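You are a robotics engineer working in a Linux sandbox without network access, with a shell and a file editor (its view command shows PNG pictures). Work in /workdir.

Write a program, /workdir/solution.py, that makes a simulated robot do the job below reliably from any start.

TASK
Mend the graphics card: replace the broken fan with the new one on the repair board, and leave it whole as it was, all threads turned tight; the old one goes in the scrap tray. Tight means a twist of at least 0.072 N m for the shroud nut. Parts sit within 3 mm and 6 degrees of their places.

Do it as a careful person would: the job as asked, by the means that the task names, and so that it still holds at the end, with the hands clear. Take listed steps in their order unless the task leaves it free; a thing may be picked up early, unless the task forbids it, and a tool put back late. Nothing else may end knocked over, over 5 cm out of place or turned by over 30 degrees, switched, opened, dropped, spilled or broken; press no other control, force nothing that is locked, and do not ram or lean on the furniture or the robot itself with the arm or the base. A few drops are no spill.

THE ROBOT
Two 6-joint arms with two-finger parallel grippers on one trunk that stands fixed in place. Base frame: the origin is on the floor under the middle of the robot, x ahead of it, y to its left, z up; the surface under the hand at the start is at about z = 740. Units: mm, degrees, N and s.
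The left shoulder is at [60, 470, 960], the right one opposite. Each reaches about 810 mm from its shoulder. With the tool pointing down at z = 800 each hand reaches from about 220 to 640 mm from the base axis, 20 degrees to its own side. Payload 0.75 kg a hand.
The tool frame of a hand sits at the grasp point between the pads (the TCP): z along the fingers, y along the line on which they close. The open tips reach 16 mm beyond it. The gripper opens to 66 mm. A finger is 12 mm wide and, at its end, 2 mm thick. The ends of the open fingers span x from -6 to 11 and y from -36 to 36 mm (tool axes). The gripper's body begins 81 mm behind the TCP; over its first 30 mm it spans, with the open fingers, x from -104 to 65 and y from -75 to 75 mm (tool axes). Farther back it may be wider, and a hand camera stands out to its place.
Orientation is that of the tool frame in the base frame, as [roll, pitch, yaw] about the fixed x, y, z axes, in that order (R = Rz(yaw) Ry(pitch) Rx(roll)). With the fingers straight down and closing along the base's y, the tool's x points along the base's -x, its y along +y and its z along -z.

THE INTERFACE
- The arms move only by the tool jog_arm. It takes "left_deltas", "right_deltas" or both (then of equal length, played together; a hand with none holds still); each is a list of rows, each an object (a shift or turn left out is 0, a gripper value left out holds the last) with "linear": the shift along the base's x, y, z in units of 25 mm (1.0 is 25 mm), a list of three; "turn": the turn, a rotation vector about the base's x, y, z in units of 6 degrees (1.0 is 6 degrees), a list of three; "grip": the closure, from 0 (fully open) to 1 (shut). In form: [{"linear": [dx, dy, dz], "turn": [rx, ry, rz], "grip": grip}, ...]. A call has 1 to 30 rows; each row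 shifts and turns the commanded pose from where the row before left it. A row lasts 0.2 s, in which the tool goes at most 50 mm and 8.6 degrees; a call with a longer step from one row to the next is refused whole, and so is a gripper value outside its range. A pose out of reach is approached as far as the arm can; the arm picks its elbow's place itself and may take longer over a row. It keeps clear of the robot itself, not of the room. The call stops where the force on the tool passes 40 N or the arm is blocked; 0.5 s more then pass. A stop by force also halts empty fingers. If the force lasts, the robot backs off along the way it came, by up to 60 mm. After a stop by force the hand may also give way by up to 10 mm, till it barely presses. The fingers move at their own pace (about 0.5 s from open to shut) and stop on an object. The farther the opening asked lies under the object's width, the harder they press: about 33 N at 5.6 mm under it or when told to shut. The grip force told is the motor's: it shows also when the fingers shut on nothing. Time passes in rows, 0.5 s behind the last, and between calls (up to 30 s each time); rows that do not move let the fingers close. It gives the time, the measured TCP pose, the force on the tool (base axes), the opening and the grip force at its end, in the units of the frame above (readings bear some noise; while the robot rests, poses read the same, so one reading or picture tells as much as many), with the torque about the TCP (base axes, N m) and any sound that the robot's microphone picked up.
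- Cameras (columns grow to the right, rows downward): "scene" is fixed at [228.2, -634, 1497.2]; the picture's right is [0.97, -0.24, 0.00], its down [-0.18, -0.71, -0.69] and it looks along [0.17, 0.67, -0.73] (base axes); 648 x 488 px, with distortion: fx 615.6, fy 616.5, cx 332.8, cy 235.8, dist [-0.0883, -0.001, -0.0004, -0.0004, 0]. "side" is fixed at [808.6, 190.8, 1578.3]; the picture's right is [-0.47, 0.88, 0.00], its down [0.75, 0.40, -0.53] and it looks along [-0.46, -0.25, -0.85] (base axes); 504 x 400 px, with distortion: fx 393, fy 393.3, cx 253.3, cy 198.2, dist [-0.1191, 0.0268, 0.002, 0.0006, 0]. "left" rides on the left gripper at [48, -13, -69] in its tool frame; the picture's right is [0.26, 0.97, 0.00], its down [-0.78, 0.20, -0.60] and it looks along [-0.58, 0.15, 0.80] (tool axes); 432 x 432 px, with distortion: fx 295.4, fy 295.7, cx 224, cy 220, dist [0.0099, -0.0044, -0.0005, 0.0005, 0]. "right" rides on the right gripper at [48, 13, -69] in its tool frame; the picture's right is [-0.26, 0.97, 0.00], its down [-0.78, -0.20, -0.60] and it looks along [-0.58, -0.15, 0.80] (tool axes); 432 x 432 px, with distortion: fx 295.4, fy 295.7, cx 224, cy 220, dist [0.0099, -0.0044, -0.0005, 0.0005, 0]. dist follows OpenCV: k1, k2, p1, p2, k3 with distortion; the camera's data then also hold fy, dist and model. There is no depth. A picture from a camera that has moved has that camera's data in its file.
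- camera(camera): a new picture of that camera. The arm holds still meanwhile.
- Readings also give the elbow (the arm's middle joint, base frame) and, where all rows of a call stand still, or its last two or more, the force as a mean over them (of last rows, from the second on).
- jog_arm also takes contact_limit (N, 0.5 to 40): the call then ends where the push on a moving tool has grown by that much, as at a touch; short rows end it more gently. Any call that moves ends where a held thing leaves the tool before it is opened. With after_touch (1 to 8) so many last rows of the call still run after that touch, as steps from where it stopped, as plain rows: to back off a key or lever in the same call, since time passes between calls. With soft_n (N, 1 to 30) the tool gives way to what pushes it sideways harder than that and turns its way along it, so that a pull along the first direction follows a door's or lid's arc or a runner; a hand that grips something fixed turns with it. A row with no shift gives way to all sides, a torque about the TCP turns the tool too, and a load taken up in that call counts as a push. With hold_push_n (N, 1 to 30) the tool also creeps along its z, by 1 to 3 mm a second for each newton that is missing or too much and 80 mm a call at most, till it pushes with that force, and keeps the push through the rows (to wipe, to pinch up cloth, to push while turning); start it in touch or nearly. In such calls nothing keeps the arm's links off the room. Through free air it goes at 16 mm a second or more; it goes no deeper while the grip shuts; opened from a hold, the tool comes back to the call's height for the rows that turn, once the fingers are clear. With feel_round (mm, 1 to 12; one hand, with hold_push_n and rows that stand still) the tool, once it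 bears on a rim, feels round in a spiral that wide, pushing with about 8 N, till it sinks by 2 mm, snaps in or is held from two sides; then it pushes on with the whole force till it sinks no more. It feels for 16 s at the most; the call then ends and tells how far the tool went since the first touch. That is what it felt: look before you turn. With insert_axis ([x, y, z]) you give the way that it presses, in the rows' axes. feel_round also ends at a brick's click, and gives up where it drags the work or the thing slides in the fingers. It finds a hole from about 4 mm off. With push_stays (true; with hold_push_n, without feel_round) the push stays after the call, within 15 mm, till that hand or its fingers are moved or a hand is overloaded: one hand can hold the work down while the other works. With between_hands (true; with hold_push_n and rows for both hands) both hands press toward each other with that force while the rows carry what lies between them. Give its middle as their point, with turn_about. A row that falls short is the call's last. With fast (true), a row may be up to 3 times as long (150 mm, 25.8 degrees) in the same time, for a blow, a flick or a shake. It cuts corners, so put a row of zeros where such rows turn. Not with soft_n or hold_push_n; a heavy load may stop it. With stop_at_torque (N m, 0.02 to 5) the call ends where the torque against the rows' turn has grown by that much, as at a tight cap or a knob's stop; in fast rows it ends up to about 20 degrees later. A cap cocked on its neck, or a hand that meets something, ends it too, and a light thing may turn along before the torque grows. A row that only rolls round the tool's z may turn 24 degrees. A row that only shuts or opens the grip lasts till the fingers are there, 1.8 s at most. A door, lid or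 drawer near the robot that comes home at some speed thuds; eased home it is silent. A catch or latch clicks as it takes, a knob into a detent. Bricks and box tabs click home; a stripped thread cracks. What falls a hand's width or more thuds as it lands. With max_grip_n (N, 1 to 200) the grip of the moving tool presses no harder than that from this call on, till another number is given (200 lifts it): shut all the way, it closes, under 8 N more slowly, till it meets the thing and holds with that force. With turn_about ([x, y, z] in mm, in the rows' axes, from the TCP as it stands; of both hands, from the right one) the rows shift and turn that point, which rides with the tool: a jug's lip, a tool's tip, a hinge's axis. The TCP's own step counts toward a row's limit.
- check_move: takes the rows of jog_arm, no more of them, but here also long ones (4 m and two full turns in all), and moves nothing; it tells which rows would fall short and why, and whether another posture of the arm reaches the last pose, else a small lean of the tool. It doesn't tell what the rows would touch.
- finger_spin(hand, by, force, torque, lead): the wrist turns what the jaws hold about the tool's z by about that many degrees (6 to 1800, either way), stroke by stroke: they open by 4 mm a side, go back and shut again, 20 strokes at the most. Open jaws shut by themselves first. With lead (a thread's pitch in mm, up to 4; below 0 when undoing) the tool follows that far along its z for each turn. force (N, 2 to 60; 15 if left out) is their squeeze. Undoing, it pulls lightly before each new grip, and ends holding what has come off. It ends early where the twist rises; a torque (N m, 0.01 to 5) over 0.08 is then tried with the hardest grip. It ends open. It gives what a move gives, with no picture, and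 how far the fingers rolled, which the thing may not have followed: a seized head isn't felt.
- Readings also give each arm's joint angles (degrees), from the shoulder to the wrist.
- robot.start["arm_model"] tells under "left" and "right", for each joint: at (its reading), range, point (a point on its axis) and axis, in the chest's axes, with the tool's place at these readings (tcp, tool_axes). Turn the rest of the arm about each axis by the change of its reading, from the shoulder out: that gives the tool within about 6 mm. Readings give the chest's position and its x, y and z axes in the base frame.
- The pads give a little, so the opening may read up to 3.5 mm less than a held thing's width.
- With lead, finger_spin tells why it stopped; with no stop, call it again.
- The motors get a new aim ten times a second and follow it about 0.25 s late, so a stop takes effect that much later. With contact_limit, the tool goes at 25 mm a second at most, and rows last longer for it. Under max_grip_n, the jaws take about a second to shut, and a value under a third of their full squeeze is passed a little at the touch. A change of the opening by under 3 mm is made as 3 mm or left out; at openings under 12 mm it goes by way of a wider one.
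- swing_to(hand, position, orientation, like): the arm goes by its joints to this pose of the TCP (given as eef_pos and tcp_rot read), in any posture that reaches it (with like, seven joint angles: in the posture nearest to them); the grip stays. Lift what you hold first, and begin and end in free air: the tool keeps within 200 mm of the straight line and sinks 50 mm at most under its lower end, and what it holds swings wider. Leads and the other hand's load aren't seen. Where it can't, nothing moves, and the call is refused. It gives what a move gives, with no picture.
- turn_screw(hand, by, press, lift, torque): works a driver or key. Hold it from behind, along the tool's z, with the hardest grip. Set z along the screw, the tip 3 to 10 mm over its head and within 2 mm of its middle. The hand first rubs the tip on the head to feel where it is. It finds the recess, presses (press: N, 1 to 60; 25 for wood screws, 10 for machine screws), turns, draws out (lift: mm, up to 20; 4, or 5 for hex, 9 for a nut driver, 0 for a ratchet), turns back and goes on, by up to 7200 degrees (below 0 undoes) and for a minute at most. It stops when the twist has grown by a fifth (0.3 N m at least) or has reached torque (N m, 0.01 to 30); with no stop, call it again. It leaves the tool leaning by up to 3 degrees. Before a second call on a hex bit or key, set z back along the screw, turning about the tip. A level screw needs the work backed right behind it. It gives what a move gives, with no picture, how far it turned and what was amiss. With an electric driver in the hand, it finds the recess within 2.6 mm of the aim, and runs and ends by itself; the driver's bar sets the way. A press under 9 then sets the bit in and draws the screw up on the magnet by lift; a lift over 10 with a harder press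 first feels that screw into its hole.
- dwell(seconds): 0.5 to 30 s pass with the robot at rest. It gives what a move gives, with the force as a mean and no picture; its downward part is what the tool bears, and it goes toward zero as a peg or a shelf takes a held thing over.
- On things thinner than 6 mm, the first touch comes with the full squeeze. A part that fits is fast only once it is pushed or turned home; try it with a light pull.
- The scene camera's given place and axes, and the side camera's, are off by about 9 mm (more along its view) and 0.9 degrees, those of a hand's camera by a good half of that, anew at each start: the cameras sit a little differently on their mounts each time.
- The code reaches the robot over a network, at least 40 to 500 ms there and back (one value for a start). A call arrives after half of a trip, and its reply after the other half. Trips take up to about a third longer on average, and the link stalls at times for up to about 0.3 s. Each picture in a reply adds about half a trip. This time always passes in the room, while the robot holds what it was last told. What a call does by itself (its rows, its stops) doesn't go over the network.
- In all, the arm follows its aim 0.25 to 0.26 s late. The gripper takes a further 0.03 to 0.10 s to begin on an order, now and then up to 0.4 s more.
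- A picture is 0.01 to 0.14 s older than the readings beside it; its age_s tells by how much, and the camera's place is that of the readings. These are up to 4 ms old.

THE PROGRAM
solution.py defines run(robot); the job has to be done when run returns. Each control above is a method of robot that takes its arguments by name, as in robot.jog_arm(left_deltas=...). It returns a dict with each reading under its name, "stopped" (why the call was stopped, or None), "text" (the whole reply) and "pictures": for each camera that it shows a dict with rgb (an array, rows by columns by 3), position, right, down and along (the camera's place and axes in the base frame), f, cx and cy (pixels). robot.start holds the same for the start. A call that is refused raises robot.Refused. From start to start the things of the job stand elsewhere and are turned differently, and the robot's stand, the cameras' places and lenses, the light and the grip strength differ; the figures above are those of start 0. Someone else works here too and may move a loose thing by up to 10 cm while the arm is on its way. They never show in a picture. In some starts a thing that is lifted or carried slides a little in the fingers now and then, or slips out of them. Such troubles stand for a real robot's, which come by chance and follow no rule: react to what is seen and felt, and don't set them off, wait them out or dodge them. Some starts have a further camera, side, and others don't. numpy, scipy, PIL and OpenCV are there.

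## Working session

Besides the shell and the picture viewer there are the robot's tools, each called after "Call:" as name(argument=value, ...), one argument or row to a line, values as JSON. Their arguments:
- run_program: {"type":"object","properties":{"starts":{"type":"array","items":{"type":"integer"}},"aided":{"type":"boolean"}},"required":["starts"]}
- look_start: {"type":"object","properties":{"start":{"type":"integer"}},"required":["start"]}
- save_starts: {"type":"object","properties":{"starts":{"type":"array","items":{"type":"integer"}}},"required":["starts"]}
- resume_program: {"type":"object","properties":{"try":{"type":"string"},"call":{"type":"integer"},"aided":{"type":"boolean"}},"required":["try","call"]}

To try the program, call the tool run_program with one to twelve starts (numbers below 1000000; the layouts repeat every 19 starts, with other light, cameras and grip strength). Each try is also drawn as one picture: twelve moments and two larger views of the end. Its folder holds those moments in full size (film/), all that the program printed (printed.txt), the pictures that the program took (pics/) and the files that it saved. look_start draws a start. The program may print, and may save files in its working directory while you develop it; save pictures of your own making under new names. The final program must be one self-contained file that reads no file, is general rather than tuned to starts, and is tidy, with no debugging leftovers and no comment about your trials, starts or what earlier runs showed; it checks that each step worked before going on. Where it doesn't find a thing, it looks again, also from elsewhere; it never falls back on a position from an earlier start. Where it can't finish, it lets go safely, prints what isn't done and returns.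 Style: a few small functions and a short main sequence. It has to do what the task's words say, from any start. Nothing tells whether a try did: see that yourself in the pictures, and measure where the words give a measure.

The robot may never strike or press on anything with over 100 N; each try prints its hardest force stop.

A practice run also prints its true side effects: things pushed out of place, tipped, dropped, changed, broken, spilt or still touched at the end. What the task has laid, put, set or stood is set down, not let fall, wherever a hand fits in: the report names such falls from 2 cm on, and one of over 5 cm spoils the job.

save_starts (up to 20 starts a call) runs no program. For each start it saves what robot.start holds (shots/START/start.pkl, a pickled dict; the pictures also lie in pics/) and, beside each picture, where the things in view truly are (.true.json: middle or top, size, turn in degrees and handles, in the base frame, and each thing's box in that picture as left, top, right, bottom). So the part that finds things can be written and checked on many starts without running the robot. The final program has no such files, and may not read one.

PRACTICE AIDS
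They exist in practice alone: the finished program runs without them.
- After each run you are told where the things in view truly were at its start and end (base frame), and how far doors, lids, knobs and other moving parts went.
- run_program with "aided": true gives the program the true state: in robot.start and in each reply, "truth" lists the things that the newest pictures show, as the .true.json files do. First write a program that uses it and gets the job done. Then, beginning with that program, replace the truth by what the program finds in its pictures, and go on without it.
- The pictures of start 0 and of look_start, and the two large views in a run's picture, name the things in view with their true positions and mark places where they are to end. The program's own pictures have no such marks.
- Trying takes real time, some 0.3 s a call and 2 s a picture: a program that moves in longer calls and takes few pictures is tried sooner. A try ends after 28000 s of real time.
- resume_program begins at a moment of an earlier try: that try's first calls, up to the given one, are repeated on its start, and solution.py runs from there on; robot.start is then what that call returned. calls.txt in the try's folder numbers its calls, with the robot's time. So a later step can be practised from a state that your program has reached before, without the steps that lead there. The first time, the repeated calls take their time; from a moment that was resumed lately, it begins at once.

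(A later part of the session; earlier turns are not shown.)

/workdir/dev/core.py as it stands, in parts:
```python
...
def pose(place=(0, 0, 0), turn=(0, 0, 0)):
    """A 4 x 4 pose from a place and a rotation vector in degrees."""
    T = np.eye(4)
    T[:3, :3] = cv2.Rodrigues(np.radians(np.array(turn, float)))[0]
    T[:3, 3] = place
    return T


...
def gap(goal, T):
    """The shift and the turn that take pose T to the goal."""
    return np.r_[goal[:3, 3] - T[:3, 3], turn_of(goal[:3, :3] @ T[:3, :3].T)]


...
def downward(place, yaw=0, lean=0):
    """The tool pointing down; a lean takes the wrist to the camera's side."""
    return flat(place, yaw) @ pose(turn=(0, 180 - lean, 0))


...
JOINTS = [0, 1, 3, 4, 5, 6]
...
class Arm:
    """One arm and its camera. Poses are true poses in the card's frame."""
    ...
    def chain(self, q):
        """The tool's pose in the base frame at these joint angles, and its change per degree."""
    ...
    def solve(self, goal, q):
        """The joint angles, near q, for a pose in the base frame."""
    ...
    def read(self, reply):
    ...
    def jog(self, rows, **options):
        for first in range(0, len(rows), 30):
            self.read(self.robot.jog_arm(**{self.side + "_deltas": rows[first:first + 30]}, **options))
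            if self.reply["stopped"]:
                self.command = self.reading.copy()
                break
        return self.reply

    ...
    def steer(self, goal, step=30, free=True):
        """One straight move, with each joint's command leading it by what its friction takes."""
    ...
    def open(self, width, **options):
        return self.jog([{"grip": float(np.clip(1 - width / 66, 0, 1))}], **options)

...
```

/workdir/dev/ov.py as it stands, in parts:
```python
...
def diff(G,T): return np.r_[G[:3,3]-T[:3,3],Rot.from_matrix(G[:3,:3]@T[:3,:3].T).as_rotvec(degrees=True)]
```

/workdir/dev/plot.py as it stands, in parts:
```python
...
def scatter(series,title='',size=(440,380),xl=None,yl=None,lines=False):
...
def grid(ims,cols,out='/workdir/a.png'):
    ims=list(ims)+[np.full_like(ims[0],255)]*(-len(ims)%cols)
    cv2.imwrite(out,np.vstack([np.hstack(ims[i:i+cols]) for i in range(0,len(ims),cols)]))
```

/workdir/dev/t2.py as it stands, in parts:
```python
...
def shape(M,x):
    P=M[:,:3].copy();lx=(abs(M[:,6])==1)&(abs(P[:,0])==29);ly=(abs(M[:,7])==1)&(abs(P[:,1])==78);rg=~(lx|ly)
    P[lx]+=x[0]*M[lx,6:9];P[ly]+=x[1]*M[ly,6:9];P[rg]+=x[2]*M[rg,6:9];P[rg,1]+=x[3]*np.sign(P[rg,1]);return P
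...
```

View /workdir/a.png

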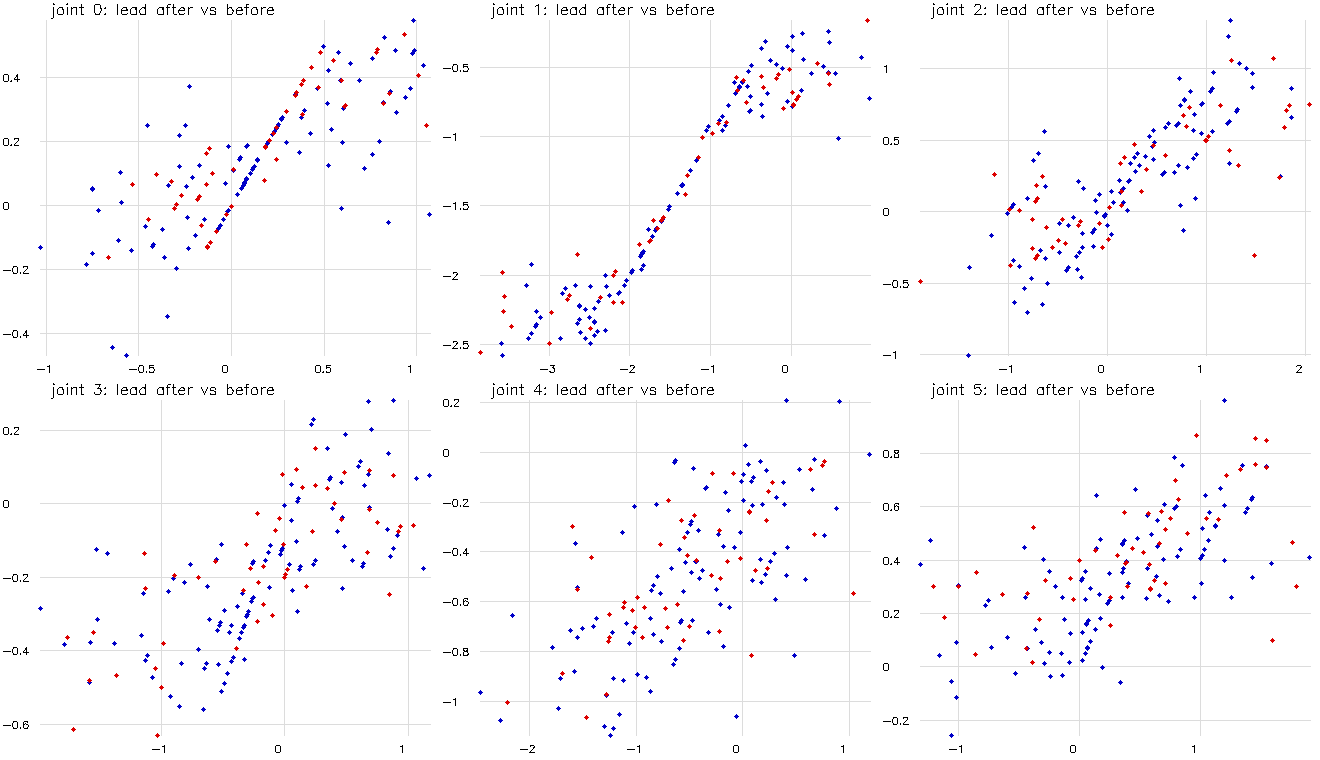

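```bash
cd /workdir && cat > dev/t7.py <<'E'
import sys; sys.path.insert(0,'/workdir/dev')
from plot import *
import pickle
exec(open('/workdir/dev/core.py').read())
np.set_printoptions(precision=2, suppress=True, linewidth=220)
o=pickle.load(open('/workdir/runs/008_start9/fr.pkl','rb'))
LOG,STATE=pickle.load(open('/workdir/runs/008_start9/log.pkl','rb'))
class Rb: start=LOG[0][2]
A=Arm(Rb,'left',np.zeros(4))
n,qc,b,a,qb,qa=[np.array([x[i] for x in o]) for i in range(6)]
a=(a+qa)/2;b=(b+qb)/2
lead=qc-a; dq=a-b; dc=np.r_[np.zeros((1,6)),np.diff(qc,axis=0)]
res=np.full_like(lead,np.nan)
for j in range(6):
    m=np.abs(dq[:,j])>0.15
    X=np.c_[np.ones(len(n)),np.sign(dq[:,j])]
    c=np.linalg.lstsq(X[m],lead[m,j],rcond=None)[0]; r=lead[:,j]-X@c; res[m,j]=r[m]
    X2=np.c_[X,dc]; c2=np.linalg.lstsq(X2[m],lead[m,j],rcond=None)[0]
    X3=np.c_[X,qc-qc.mean(0)]; c3=np.linalg.lstsq(X3[m],lead[m,j],rcond=None)[0]
    print(j,m.sum(),'c,d',c,'sd',r[m].std().round(2),'| steps',c2,(lead[:,j]-X2@c2)[m].std().round(2),'| pos',c3,(lead[:,j]-X3@c3)[m].std().round(2))
C=np.array([[np.nanmean(res[:,i]*res[:,j])/np.nanstd(res[:,i])/np.nanstd(res[:,j]) for i in range(6)] for j in range(6)]);print(C)
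# periodicity
P=np.array([np.r_[A.chain(q)[0][:3,3],gap(A.chain(q)[0],A.chain(qc.mean(0))[0])[3:]] for q in qc])
for nm,V,per in (('cart',P[:,:3],np.arange(0.8,12,0.01)),('rot',P[:,3:],np.arange(0.1,1.5,0.002)),('joint',qc,np.arange(0.05,1.5,0.001))):
  for v in range(V.shape[1]):
    best=[]
    for j in range(6):
        m=np.isfinite(res[:,j]); s=np.abs(np.exp(2j*np.pi*V[m,v][None]/per[:,None])@res[m,j])/np.sqrt((res[m,j]**2).sum())
        best.append('%.1f@%.2f'%(s.max(),per[s.argmax()]))
    print(nm,v,best)
E
python3 dev/t7.py
```

```text
0 79 c,d [0.17 0.15] sd 0.15 | steps [ 0.17  0.1   0.08  0.   -0.   -0.03 -0.03  0.01] 0.14 | pos [ 0.17  0.09  0.15 -0.    0.01 -0.07 -0.02 -0.02] 0.14
1 80 c,d [-1.39  0.83] sd 0.18 | steps [-1.4   0.78  0.05  0.03  0.01  0.02 -0.02 -0.04] 0.17 | pos [-1.39  0.73  0.09  0.08 -0.01  0.02 -0.05 -0.06] 0.17
2 101 c,d [0.21 0.27] sd 0.33 | steps [ 0.21  0.14  0.01 -0.02  0.15  0.02  0.02  0.  ] 0.32 | pos [ 0.2   0.18 -0.03 -0.02  0.18 -0.01  0.06  0.1 ] 0.32
3 105 c,d [-0.19  0.14] sd 0.14 | steps [-0.18  0.05  0.01 -0.01  0.    0.12 -0.01  0.01] 0.13 | pos [-0.18  0.08 -0.03  0.    0.01  0.12 -0.02 -0.01] 0.13
4 131 c,d [-0.48  0.08] sd 0.27 | steps [-0.49 -0.07  0.01  0.03  0.03  0.02  0.26  0.02] 0.24 | pos [-0.48  0.    0.15 -0.   -0.    0.06  0.2  -0.  ] 0.25
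5 114 c,d [0.36 0.13] sd 0.19 | steps [ 0.37  0.02 -0.   -0.01 -0.01  0.02 -0.05  0.15] 0.17 | pos [ 0.36  0.09 -0.02 -0.01 -0.01 -0.03 -0.02  0.07] 0.19
[[ 1.    0.23  0.04 -0.37 -0.26  0.75]
 [ 0.23  1.   -0.76  0.03  0.54 -0.1 ]
 [ 0.04 -0.76  1.   -0.01 -0.67  0.02]
 [-0.37  0.03 -0.01  1.   -0.11 -0.28]
 [-0.26  0.54 -0.67 -0.11  1.   -0.18]
 [ 0.75 -0.1   0.02 -0.28 -0.18  1.  ]]
cart 0 ['2.2@0.85', '1.9@0.99', '2.0@1.24', '1.5@0.93', '1.7@2.32', '2.5@1.12']
cart 1 ['2.3@4.81', '2.2@1.24', '1.5@1.86', '1.7@0.85', '1.4@1.08', '1.3@0.85']
cart 2 ['2.5@1.58', '2.4@1.44', '2.5@1.19', '2.3@1.25', '2.3@1.04', '2.0@2.43']
rot 0 ['2.3@0.27', '1.8@1.20', '2.1@0.48', '2.1@0.14', '2.2@0.31', '2.4@0.19']
rot 1 ['2.1@0.23', '2.3@0.24', '2.2@0.23', '2.4@0.51', '1.5@0.33', '2.3@0.14']
rot 2 ['1.9@0.88', '1.9@0.34', '1.6@0.13', '2.2@0.17', '2.5@0.74', '1.8@0.15']
joint 0 ['1.8@0.52', '1.6@0.05', '2.1@0.21', '2.1@0.24', '1.7@1.50', '1.9@0.14']
joint 1 ['2.6@0.06', '2.5@0.12', '2.3@0.05', '2.2@0.32', '2.5@0.05', '2.1@0.10']
joint 2 ['2.3@0.09', '2.1@0.21', '2.5@0.06', '1.7@0.07', '1.9@0.10', '2.1@0.09']
joint 3 ['1.9@0.14', '1.8@0.06', '2.4@0.06', '2.8@0.08', '2.7@0.99', '2.3@0.07']
joint 4 ['2.1@0.07', '2.7@0.13', '2.4@0.44', '2.2@0.09', '1.9@0.19', '2.4@0.08']
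joint 5 ['2.0@0.06', '2.5@0.08', '2.0@0.22', '2.1@0.35', '2.2@0.11', '2.0@0.09']
```

```bash
cd /workdir && cat >> dev/t7.py <<'E'
print('-----')
lb=qc-b; pl=np.r_[lead[:1],lead[:-1]]; pdc=np.r_[dc[:1],dc[:-1]]
for j in range(6):
    m=np.abs(dq[:,j])>0.15
    X=np.c_[np.ones(len(n)),np.sign(dq[:,j])]
    for nm,Z in (('prevlead',pl),('both',np.c_[pl,dc]),('prevstep',np.c_[pdc,dc])):
        X2=np.c_[X,Z]; c2=np.linalg.lstsq(X2[m],lead[m,j],rcond=None)[0]
        print(j,nm,c2,(lead[:,j]-X2@c2)[m].std().round(2))
print([np.round(np.nanmean(res[1:,j]*res[:-1,j])/np.nanvar(res[:,j]),2) for j in range(6)])
J=A.chain(qc.mean(0))[1]
ok=np.isfinite(res).sum(1)>=6
print(np.c_[np.nan_to_num(res)[ok]@J.T,dc[ok]@J.T])
grid([scatter([(np.arange(len(n))[np.isfinite(res[:,j])],res[np.isfinite(res[:,j]),j])],'res %d'%j,lines=True) for j in range(6)],3)
E
python3 dev/t7.py | sed -n '/-----/,$p'
```

```text
-----
0 prevlead [ 0.14  0.16  0.23  0.01 -0.01  0.13  0.    0.1 ] 0.14
0 both [ 0.06 -0.01  0.4   0.   -0.04  0.1  -0.1   0.08  0.28  0.   -0.01 -0.02 -0.04  0.02] 0.12
0 prevstep [ 0.17  0.09  0.07 -0.01 -0.03 -0.03  0.03 -0.04  0.14 -0.   -0.02 -0.04 -0.01 -0.01] 0.14
1 prevlead [-1.43  0.83  0.09 -0.   -0.09  0.08  0.01  0.14] 0.17
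1 both [-1.16  0.57  0.2   0.19 -0.12  0.06 -0.03  0.04  0.09  0.17 -0.02  0.01 -0.04 -0.02] 0.15
1 prevstep [-1.4   0.78  0.01  0.    0.04 -0.03 -0.01  0.03  0.04  0.03  0.02  0.   -0.02 -0.02] 0.17
2 prevlead [-0.01  0.25 -0.07  0.01  0.05 -0.21 -0.38  0.01] 0.31
2 both [-0.09 -0.09 -0.1  -0.06  0.57 -0.16 -0.05  0.11 -0.01 -0.05  0.41 -0.01 -0.    0.02] 0.25
2 prevstep [ 0.21  0.15  0.02 -0.01 -0.03  0.05 -0.02  0.05  0.   -0.03  0.14  0.03 -0.    0.02] 0.31
3 prevlead [-0.22  0.14  0.09  0.03 -0.   -0.16 -0.07 -0.02] 0.13
3 both [-0.19  0.06  0.05  0.03 -0.01 -0.02 -0.06  0.    0.01 -0.    0.    0.11 -0.01  0.01] 0.12
3 prevstep [-0.18  0.04 -0.03  0.02 -0.    0.   -0.01  0.01 -0.01 -0.   -0.    0.13 -0.01  0.02] 0.12
4 prevlead [-0.43  0.06 -0.15 -0.03 -0.15 -0.16  0.17  0.01] 0.25
4 both [-0.3  -0.16 -0.04 -0.03 -0.14 -0.13  0.4  -0.08  0.05  0.01  0.    0.01  0.36  0.03] 0.19
4 prevstep [-0.49 -0.1   0.06 -0.   -0.   -0.03  0.08 -0.01  0.04  0.01  0.04  0.02  0.32  0.01] 0.23
5 prevlead [ 0.4   0.12  0.3   0.05  0.03  0.1  -0.05 -0.09] 0.18
5 both [ 0.32 -0.01  0.27  0.04  0.02  0.04 -0.04  0.1   0.05 -0.   -0.01  0.02 -0.04  0.17] 0.16
5 prevstep [ 0.37  0.03  0.06  0.01 -0.03  0.   -0.01 -0.03  0.04 -0.   -0.03  0.02 -0.05  0.13] 0.17
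[np.float64(0.35), np.float64(0.41), np.float64(0.32), np.float64(-0.24), np.float64(0.3), np.float64(0.01)]
[[ -0.61   6.46  -2.23   0.77   0.45   0.03 -15.61   2.32 -22.38   2.52   2.79  -0.1 ]
 [ -0.61   0.01  -0.06  -0.14  -0.16  -0.22   8.95   5.03   7.88   0.37  -1.38  -0.96]
 [ -0.54  -0.14  -0.73  -0.04   0.14   0.11  -4.53  -7.28  13.41  -2.01  -0.33  -0.52]
 [ -1.73  -0.08  -0.19   0.21   0.03   0.26  -9.6    0.1    8.2   -0.02   0.37   0.47]
 [ -0.46   0.55  -0.29  -0.13  -0.24  -0.02   4.82   3.09   7.11  -1.05   0.27   1.6 ]
 [ -0.16  -1.15  -0.53  -0.08  -0.04  -0.14  -0.84  -8.42  17.84  -1.19  -1.19   0.23]
 [ -0.34  -0.95   0.19  -0.18  -0.24  -0.21  -3.71  -9.08  -2.5   -0.62   0.52  -2.02]
 [ -0.65   0.55  -1.4   -0.1    0.07  -0.1   -2.31   1.04  -3.5   -0.35   1.27  -0.71]
 [ -1.42   0.66  -0.21  -0.17   0.01  -0.15  -6.01  -4.84  19.79  -2.49  -0.89  -0.06]]
```

```bash
cd /workdir && cat >> dev/t7.py <<'E'
W=np.array([np.r_[x[6],x[7]] for x in o])
tau=np.array([np.r_[np.degrees(A.chain(q)[1][:3])/1000,A.chain(q)[1][3:]].T@w for q,w in zip(a,W)])
ims=[]
for j in range(6):
    g=[dq[:,j]>0.15,dq[:,j]<-0.15,np.abs(dq[:,j])<=0.15]
    ims.append(scatter([(lead[m,j],tau[m,j]) for m in g],'joint %d torque vs lead'%j))
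grid(ims,3)
E
python3 dev/t7.py >/dev/null
```

```text
(no output)
```

View /workdir/a.png

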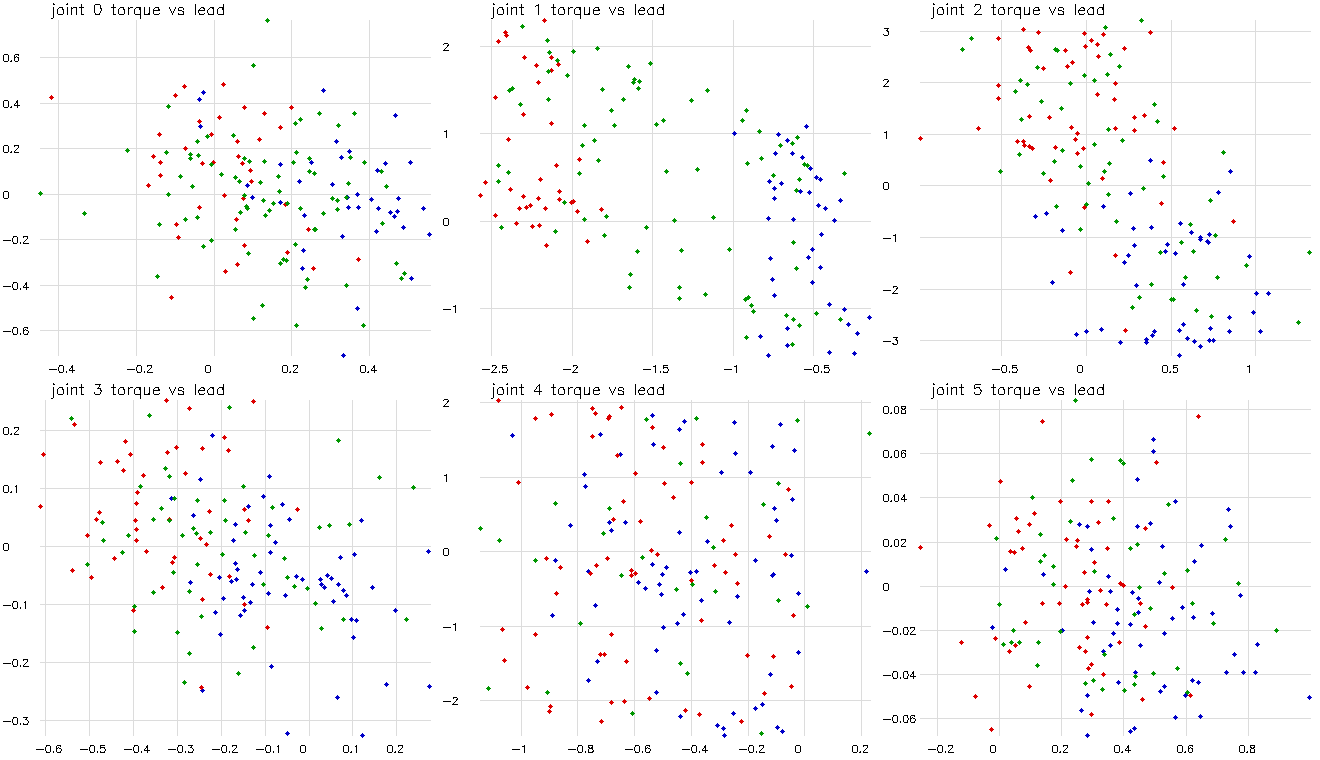

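```bash
cd /workdir && cat >> dev/t7.py <<'E'
tau=[]
Lw=norm(A.tcp[:3,3]-A.points[4]); print('Lw',Lw, A.points, A.tcp)
for q,w in zip(a,W):
    T,J=A.chain(q); r=-T[:3,2]*Lw
    Jw=np.degrees(J[:3])+np.cross(J[3:].T,r).T
    tau.append(np.r_[(Jw.T@w[:3])[:3]/1000,(J[3:].T@w[3:])[3:]])
tau=np.array(tau)
ims=[]
for j in range(6):
    g=[dq[:,j]>0.15,dq[:,j]<-0.15,np.abs(dq[:,j])<=0.15]
    ims.append(scatter([(lead[m,j],tau[m,j]) for m in g],'joint %d torque vs lead'%j))
grid(ims,3)
E
python3 dev/t7.py | sed -n '/Lw/,$p'
```

```text
Lw 199.72773968580333 [[  60.   469.9  912. ]
 [  60.   469.9  960. ]
 [ 149.1  390.9 1241.7]
 [ 296.5  260.  1207.9]
 [ 370.3  194.6 1191. ]
 [ 368.8  195.5 1086.3]] [[ -1.     0.    -0.01 367.5 ]
 [  0.     1.     0.01 196.4 ]
 [  0.01   0.01  -1.   991.3 ]
 [  0.     0.     0.     1.  ]]
```

View /workdir/a.png

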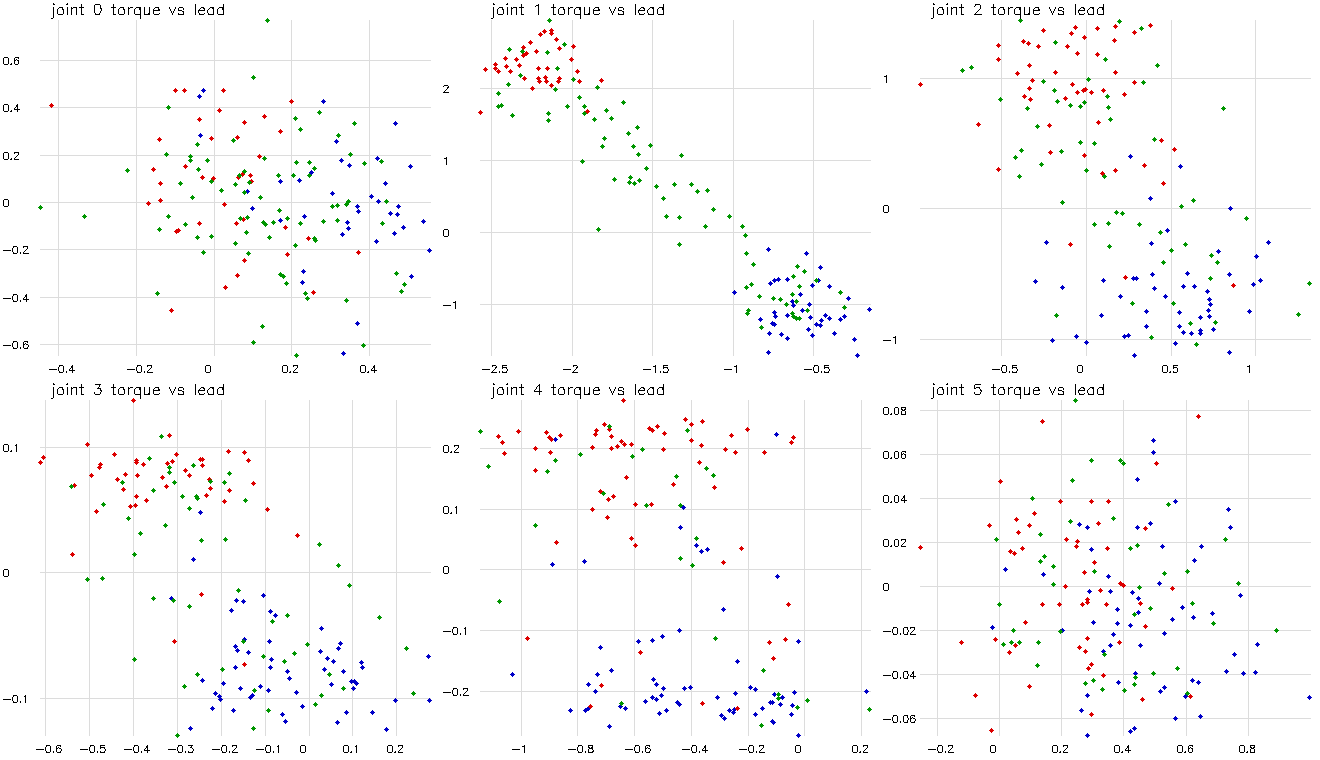

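```bash
cd /workdir && cat >> dev/t7.py <<'E'
print('=====')
big=np.abs(dc)>0.7*dc.std(0)*1.4
dev=np.zeros_like(lead)
for j in range(6):
    t=tau[:,j] if j in (1,2,3,4) else np.clip(-dq[:,j]/0.15,-1,1)
    m=big[:,j]; X=np.c_[np.ones(len(n)),t]; c=np.linalg.lstsq(X[m],lead[m,j],rcond=None)[0]
    dev[:,j]=-(lead[:,j]-X@c); print(j,c,dev[:,j].std())
D=dev@J.T; S=dc@J.T
print('sd',D.std(0)); print(np.corrcoef(np.c_[D,S].T)[:6])
ims=[scatter([(D[n==k,0],D[n==k,1]) for k in (1,4)],'dev xy'),scatter([(D[n==k,0],D[n==k,2]) for k in (1,4)],'dev xz'),scatter([(D[n==k,3],D[n==k,4]) for k in (1,4)],'dev rx ry')]
ims+=[scatter([(S[n==k,i],D[n==k,i]) for k in (1,4)],'dev vs step %d'%i) for i in range(6)]
grid(ims,3)
E
python3 dev/t7.py | sed -n '/=====/,$p'
```

```text
=====
0 [ 0.16 -0.17] 0.15668456031201322
1 [-1.09 -0.48] 0.2255322489622248
2 [ 0.28 -0.39] 0.35124204399821196
3 [-0.19 -2.19] 0.1494984603651407
4 [-0.47 -1.14] 0.2877088751784298
5 [ 0.39 -0.2 ] 0.2069459326849678
sd [1.23 1.19 1.81 0.2  0.19 0.2 ]
[[ 1.    0.11  0.54 -0.25 -0.28  0.39 -0.16  0.14  0.    0.12  0.05 -0.06]
 [ 0.11  1.   -0.29  0.38  0.21  0.11  0.14 -0.19 -0.02 -0.08 -0.13 -0.1 ]
 [ 0.54 -0.29  1.   -0.6  -0.59  0.12 -0.25  0.28 -0.05  0.25  0.22 -0.01]
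 [-0.25  0.38 -0.6   1.    0.49 -0.17  0.35 -0.36  0.13 -0.33 -0.3  -0.  ]
 [-0.28  0.21 -0.59  0.49  1.   -0.03  0.33 -0.34  0.13 -0.31 -0.32  0.05]
 [ 0.39  0.11  0.12 -0.17 -0.03  1.   -0.2   0.05 -0.09  0.19  0.04 -0.16]]
```

View /workdir/a.png

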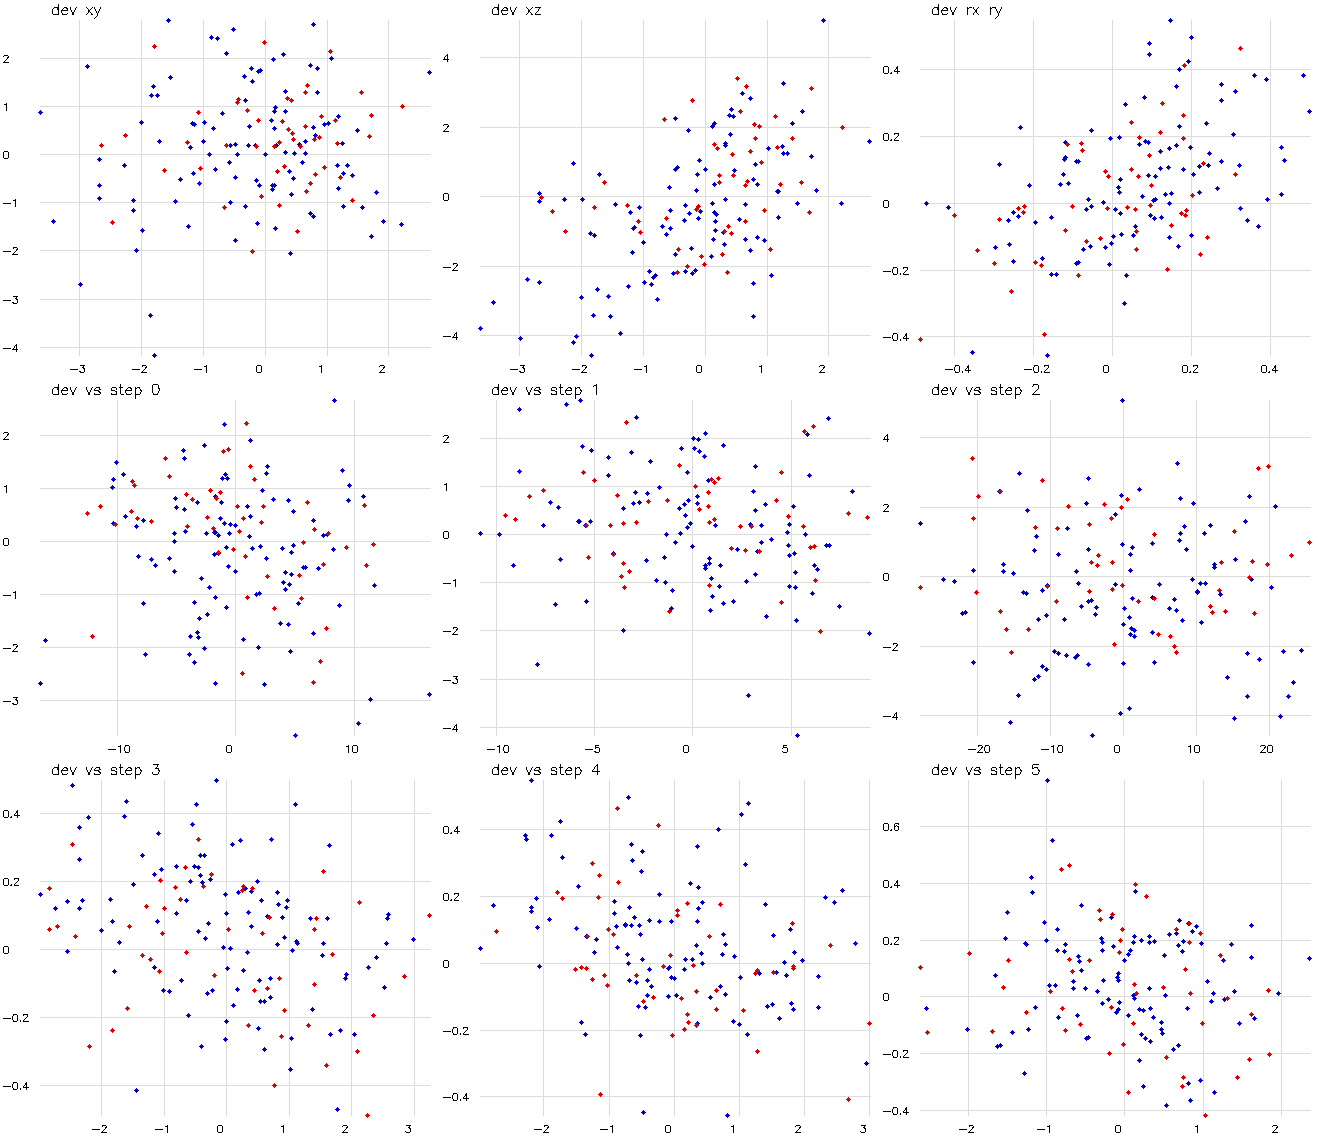

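```bash
cd /workdir && cat > dev/t8.py <<'E'
import io,contextlib
with contextlib.redirect_stdout(io.StringIO()): exec(open('/workdir/dev/t7.py').read())
print(Rb.start['arm_model']['left'])
Js=np.r_[np.degrees(J[:3])/1000,J[3:]]   # SI
Ssi=np.c_[S[:,:3]/1000,np.radians(S[:,3:])]
Ji=inv(Js)
def sim(tp,tr,lam,w,ticks,gain,force):
    Wm=np.diag([1,1,1,w,w,w]); Jw=Wm@Js
    M=np.eye(6)-gain*Js@Jw.T@inv(Jw@Jw.T+lam**2*np.eye(6))@Wm
    e=np.zeros(6); out=[]
    for s,k in zip(Ssi,n):
        for _ in range(k*ticks):
            e=e+s/(k*ticks)
            for it in range(30):
                if it>=force and e[:3]@e[:3]<tp*tp and e[3:]@e[3:]<tr*tr: break
                e=M@e
        out.append(-np.degrees(Ji@e))
    return np.array(out)
rng=np.random.default_rng(0); R=[]
import time; t0=time.time()
while time.time()-t0<100:
    p=(rng.choice([1,1.5,2,3,4,5])/1000,rng.choice([.003,.005,.0087,.01,.015,.02,.03]),rng.choice([.01,.02,.03,.05,.07,.1,.15,.2]),rng.choice([.1,.2,.3,.5,1]),rng.choice([1,2,4,10]),rng.choice([.5,.7,1,1,1]),rng.choice([0,0,1]))
    P=sim(*p); d=dev-dev.mean(0)
    r=[np.corrcoef(P[:,j],d[:,j])[0,1] for j in range(6)]
    R.append((np.mean(r),p,r,P.std(0)))
R.sort(key=lambda x:-x[0])
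print(len(R))
for r in R[:12]: print(round(r[0],2),np.array(r[1])*[1000,1000,1,1,1,1,1],np.array(r[2]),r[3])
E
python3 dev/t8.py
```

```text
{'at': [41.58, 11.69, 0.01, 88.03, 0.17, 81.22, 41.41], 'range': [[-175.0, 175.0], [-104.0, 70.0], [0.0, 0.0], [2.0, 178.0], [-175.0, 175.0], [-105.0, 126.0], [-175.0, 175.0]], 'point': [[60.0, 470.0, -48.0], [60.0, 470.0, 0.0], [60.0, 470.0, 0.0], [149.1, 391.0, 281.7], [296.5, 260.1, 247.9], [370.3, 194.7, 231.0], [368.8, 195.6, 126.3]], 'axis': [[0.0, 0.0, -1.0], [0.6637, 0.748, 0.0], [0.0, 0.0, 0.0], [0.6637, 0.748, 0.0], [-0.7372, 0.6542, 0.1689], [0.6633, 0.7483, -0.0029], [0.0143, -0.0088, 0.9999]], 'slides': [False, False, False, False, False, False, False], 'tcp': [367.5, 196.5, 31.3], 'tool_axes': [[-0.9999, 0.0017, 0.0135], [0.0018, 1.0, 0.0088], [-0.0135, 0.0088, -0.9999]]}
10036
0.13 [ 5.  30.   0.1  0.5  2.   1.   0. ] [ 0.26  0.15  0.13  0.17  0.07 -0.02] [0.11 0.26 0.3  0.22 0.26 0.2 ]
0.12 [ 5.  15.   0.1  0.5  2.   1.   0. ] [0.18 0.12 0.09 0.23 0.05 0.03] [0.07 0.21 0.27 0.11 0.21 0.13]
0.11 [ 1.5   3.    0.02  0.1  10.    1.    0.  ] [ 0.25  0.14  0.07  0.22  0.01 -0.01] [0.01 0.04 0.06 0.03 0.04 0.02]
0.11 [ 1.5   3.    0.02  0.1  10.    1.    0.  ] [ 0.25  0.14  0.07  0.22  0.01 -0.01] [0.01 0.04 0.06 0.03 0.04 0.02]
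0.11 [ 5.  30.   0.1  0.2  1.   1.   0. ] [ 0.27  0.17  0.14  0.1   0.07 -0.08] [0.12 0.24 0.34 0.26 0.31 0.27]
0.11 [ 5.  30.   0.1  0.3  1.   1.   0. ] [ 0.26  0.17  0.13  0.11  0.06 -0.06] [0.11 0.23 0.32 0.24 0.28 0.23]
0.11 [ 5.   30.    0.07  0.1   1.    1.    0.  ] [ 0.28  0.2   0.12  0.1   0.07 -0.09] [0.12 0.23 0.33 0.3  0.34 0.33]
0.11 [ 5.   30.    0.05  0.1   1.    1.    0.  ] [ 0.27  0.21  0.1   0.11  0.07 -0.08] [0.11 0.2  0.29 0.26 0.3  0.26]
0.11 [ 5.   30.    0.15  0.3   1.    1.    0.  ] [ 0.29  0.11  0.17  0.09  0.06 -0.06] [0.13 0.31 0.39 0.27 0.31 0.3 ]
0.11 [ 5.  20.   0.1  0.1  1.   1.   0. ] [ 0.27  0.17  0.14  0.1   0.05 -0.08] [0.14 0.25 0.37 0.33 0.39 0.39]
0.11 [ 5.   30.    0.07  0.3   2.    1.    0.  ] [ 0.26  0.14  0.07  0.17  0.07 -0.05] [0.11 0.26 0.29 0.23 0.23 0.22]
0.11 [ 5.   30.    0.07  0.5   2.    1.    0.  ] [ 0.25  0.14  0.06  0.17  0.07 -0.04] [0.11 0.26 0.29 0.22 0.23 0.22]
```

```bash
cd /workdir && cat > dev/t8.py <<'E'
import io,contextlib
with contextlib.redirect_stdout(io.StringIO()): exec(open('/workdir/dev/t7.py').read())
D=D-D.mean(0)
Pa=np.array([np.r_[A.chain(q)[0][:3,3],gap(A.chain(q)[0],A.chain(qc.mean(0))[0])[3:]] for q in b])
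for nm,V in (('abs',P),('step',S),('rowstep',S/n[:,None]),('vs meas',P-Pa)):
  for v in range(6):
    per=1/np.arange(0.05,1.5,0.001) if v<3 else 1/np.arange(0.3,8,0.005)
    s=np.abs(np.exp(2j*np.pi*V[:,v][None]/per[:,None])@D[:,v])/np.sqrt((D[:,v]**2).sum())
    print(nm,v,'%.1f@%.2f'%(s.max(),per[s.argmax()]),end=' | ')
  print()
for j in range(6):
    per=1/np.arange(0.3,12,0.005); d=dev[:,j]-dev[:,j].mean()
    s=np.abs(np.exp(2j*np.pi*qc[:,j][None]/per[:,None])@d)/np.sqrt((d**2).sum()); print('joint',j,'%.1f@%.2f'%(s.max(),per[s.argmax()]))
for k in (1,2,3): print('auto',k,[(np.corrcoef(D[k:,i],D[:-k,i])[0,1]).round(2) for i in range(6)])
ims=[scatter([(np.arange(len(n)),D[:,i])],'dev %d'%i,lines=True,size=(800,250)) for i in range(6)]
grid(ims,2)
E
python3 dev/t8.py
```

```text
abs 0 2.3@17.54 | abs 1 1.8@9.35 | abs 2 2.0@0.88 | abs 3 2.7@0.30 | abs 4 1.9@0.15 | abs 5 1.9@0.82 | 
step 0 2.5@4.63 | step 1 2.3@1.11 | step 2 2.0@0.81 | step 3 2.0@0.14 | step 4 2.0@0.68 | step 5 2.3@3.33 | 
rowstep 0 3.3@4.61 | rowstep 1 2.5@3.17 | rowstep 2 2.4@4.29 | rowstep 3 2.2@1.75 | rowstep 4 2.2@0.68 | rowstep 5 2.3@0.88 | 
vs meas 0 2.2@2.36 | vs meas 1 2.4@0.80 | vs meas 2 2.0@5.95 | vs meas 3 1.9@0.16 | vs meas 4 2.2@0.13 | vs meas 5 3.9@0.51 | 
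joint 0 1.5@0.14
joint 1 2.9@0.94
joint 2 1.9@0.18
joint 3 1.9@0.48
joint 4 2.5@0.11
joint 5 2.0@0.12
auto 1 [np.float64(0.3), np.float64(0.33), np.float64(0.08), np.float64(-0.11), np.float64(-0.12), np.float64(-0.12)]
auto 2 [np.float64(0.33), np.float64(0.32), np.float64(0.25), np.float64(0.05), np.float64(0.06), np.float64(-0.04)]
auto 3 [np.float64(0.22), np.float64(0.31), np.float64(0.15), np.float64(0.06), np.float64(-0.12), np.float64(-0.1)]
```

View /workdir/a.png

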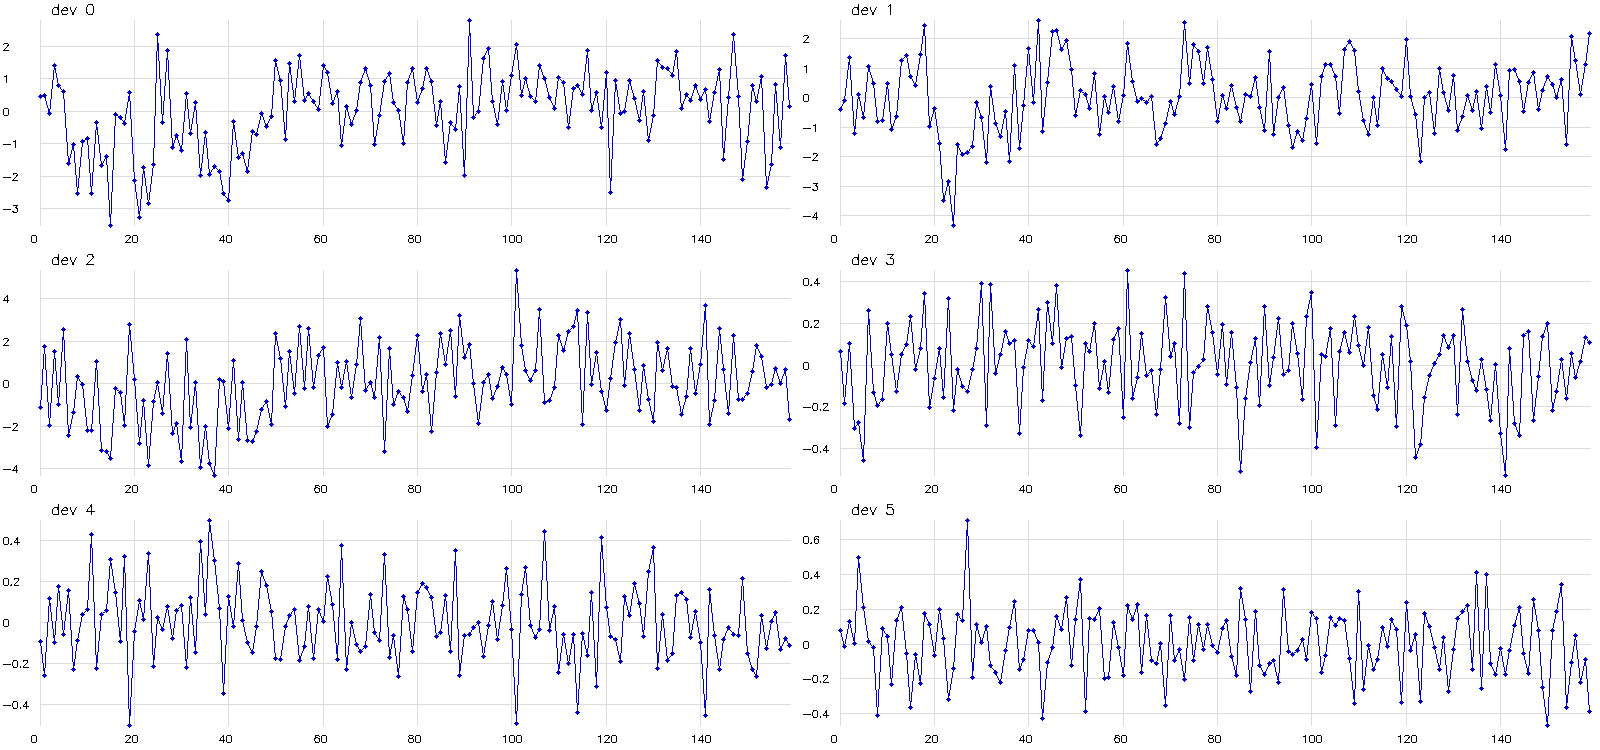

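```bash
cd /workdir && cat > dev/t8.py <<'E'
import io,contextlib
with contextlib.redirect_stdout(io.StringIO()): exec(open('/workdir/dev/t7.py').read())
D=D-D.mean(0)
Pa=np.array([np.r_[A.chain(q)[0][:3,3],gap(A.chain(q)[0],A.chain(qc.mean(0))[0])[3:]] for q in b])
Pb=np.array([np.r_[A.chain(q)[0][:3,3],gap(A.chain(q)[0],A.chain(qc.mean(0))[0])[3:]] for q in a])
ims=[scatter([((P-Pa)[n==k,i],(Pb-Pa)[n==k,i]) for k in (1,4)],'moved vs (cmd-meas) %d'%i,size=(560,500)) for i in range(6)]
grid(ims,3)
E
python3 dev/t8.py
```

```text
(no output)
```

View /workdir/a.png

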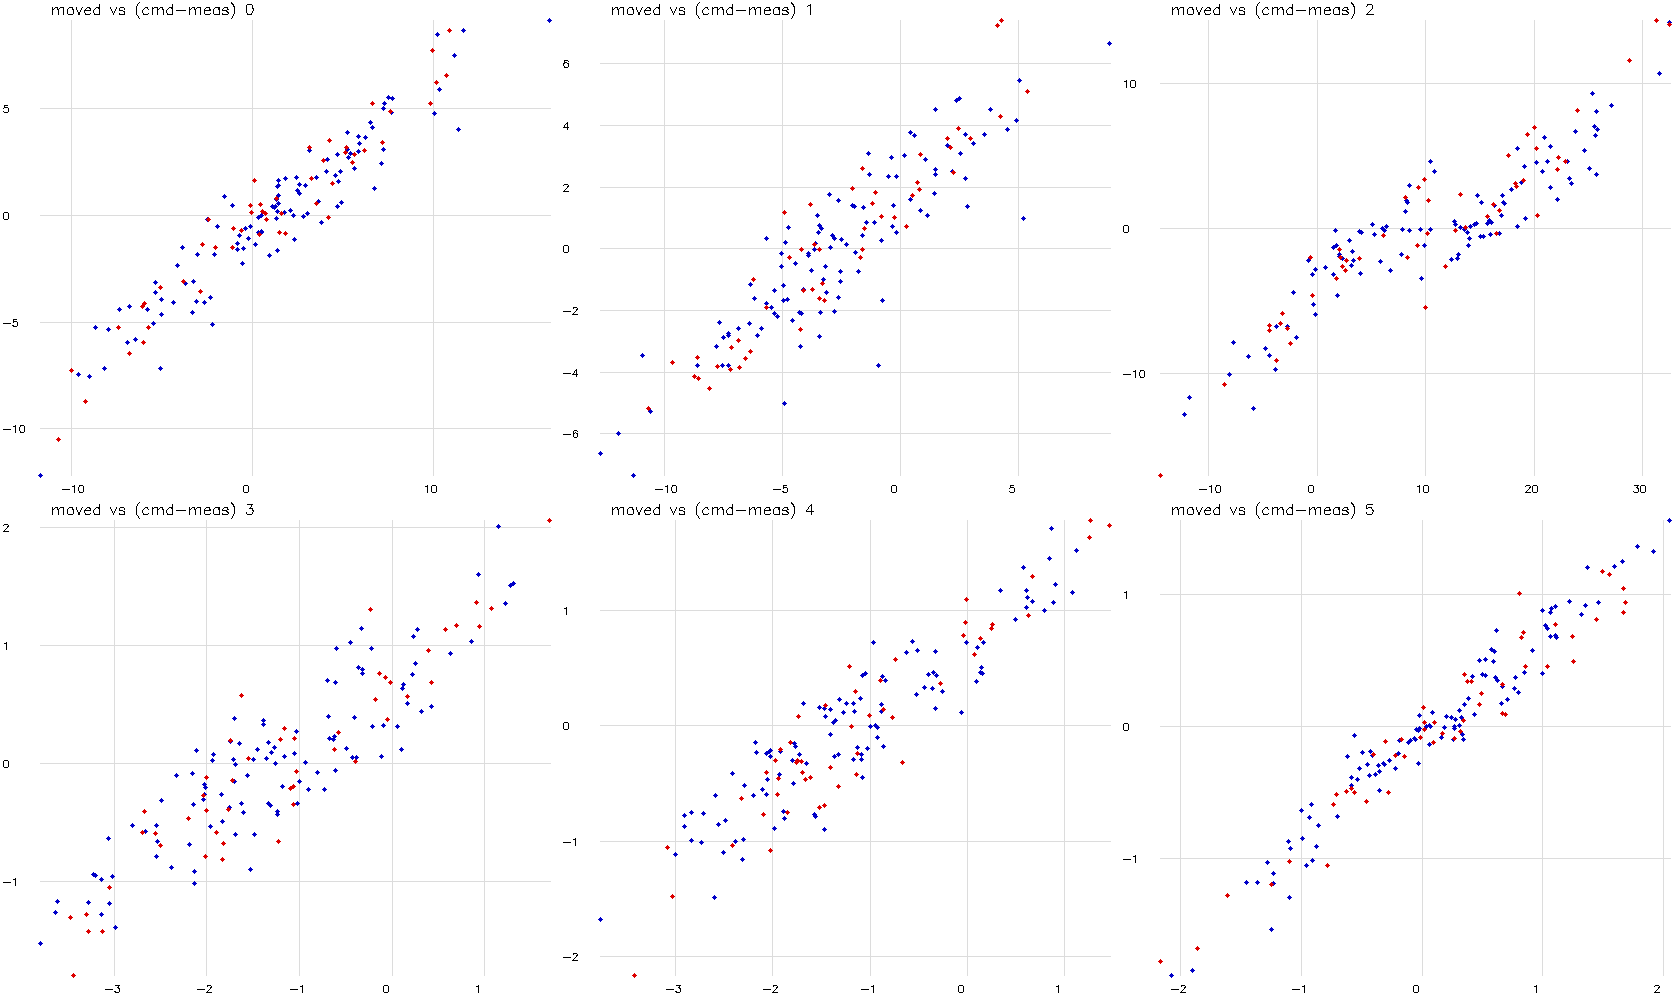

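```bash
cd /workdir && cat > dev/exp2.py <<'E'

def run(robot):
    C=np.array([343,22,748.])
    A=Arm(robot,'left',np.r_[-C,0])
    A.command=downward(A.reading[:3,3]+(0,0,6))
    A.steer(downward((0,69,130),-90))
    q0=A.solve(A.command,A.q); qc=q0.copy(); rng=np.random.default_rng(1); out=[]; T0=A.command.copy()
    for n,count in ((2,60),(0,60)):
        for i in range(count):
            before=np.array(A.reply['left_joint angles'])[JOINTS]; qb=A.q.copy()
            if n==0:
                qc=q0+rng.uniform(-1,1,6)*[0.6,1.8,1.1,0.9,0.9,0.9]; T=A.chain(qc)[0]
                r=A.read(robot.swing_to(hand='left',position=list(T[:3,3]),orientation=list(Rotation.from_matrix(T[:3,:3]).as_euler('xyz',degrees=True))))
                if i<2: print(r['text'])
            else:
                T=pose(rng.uniform(-1,1,3)*[8,8,16])@T0; qc=A.solve(T,qc)
                A.jog([{'linear':list((T-A.command)[:3,3]/25)}]); A.command=T
            out.append((n,qc,before,np.array(A.reply['left_joint angles'])[JOINTS],qb,A.q.copy(),A.reply['left_ft_force'],A.reply['left_wrist_torque'],A.reply['time']))
    pickle.dump(out,open('fr.pkl','wb'))
E
cat dev/core.py dev/exp2.py dev/dbg.py > solution.py
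```

```text
(no output)
```

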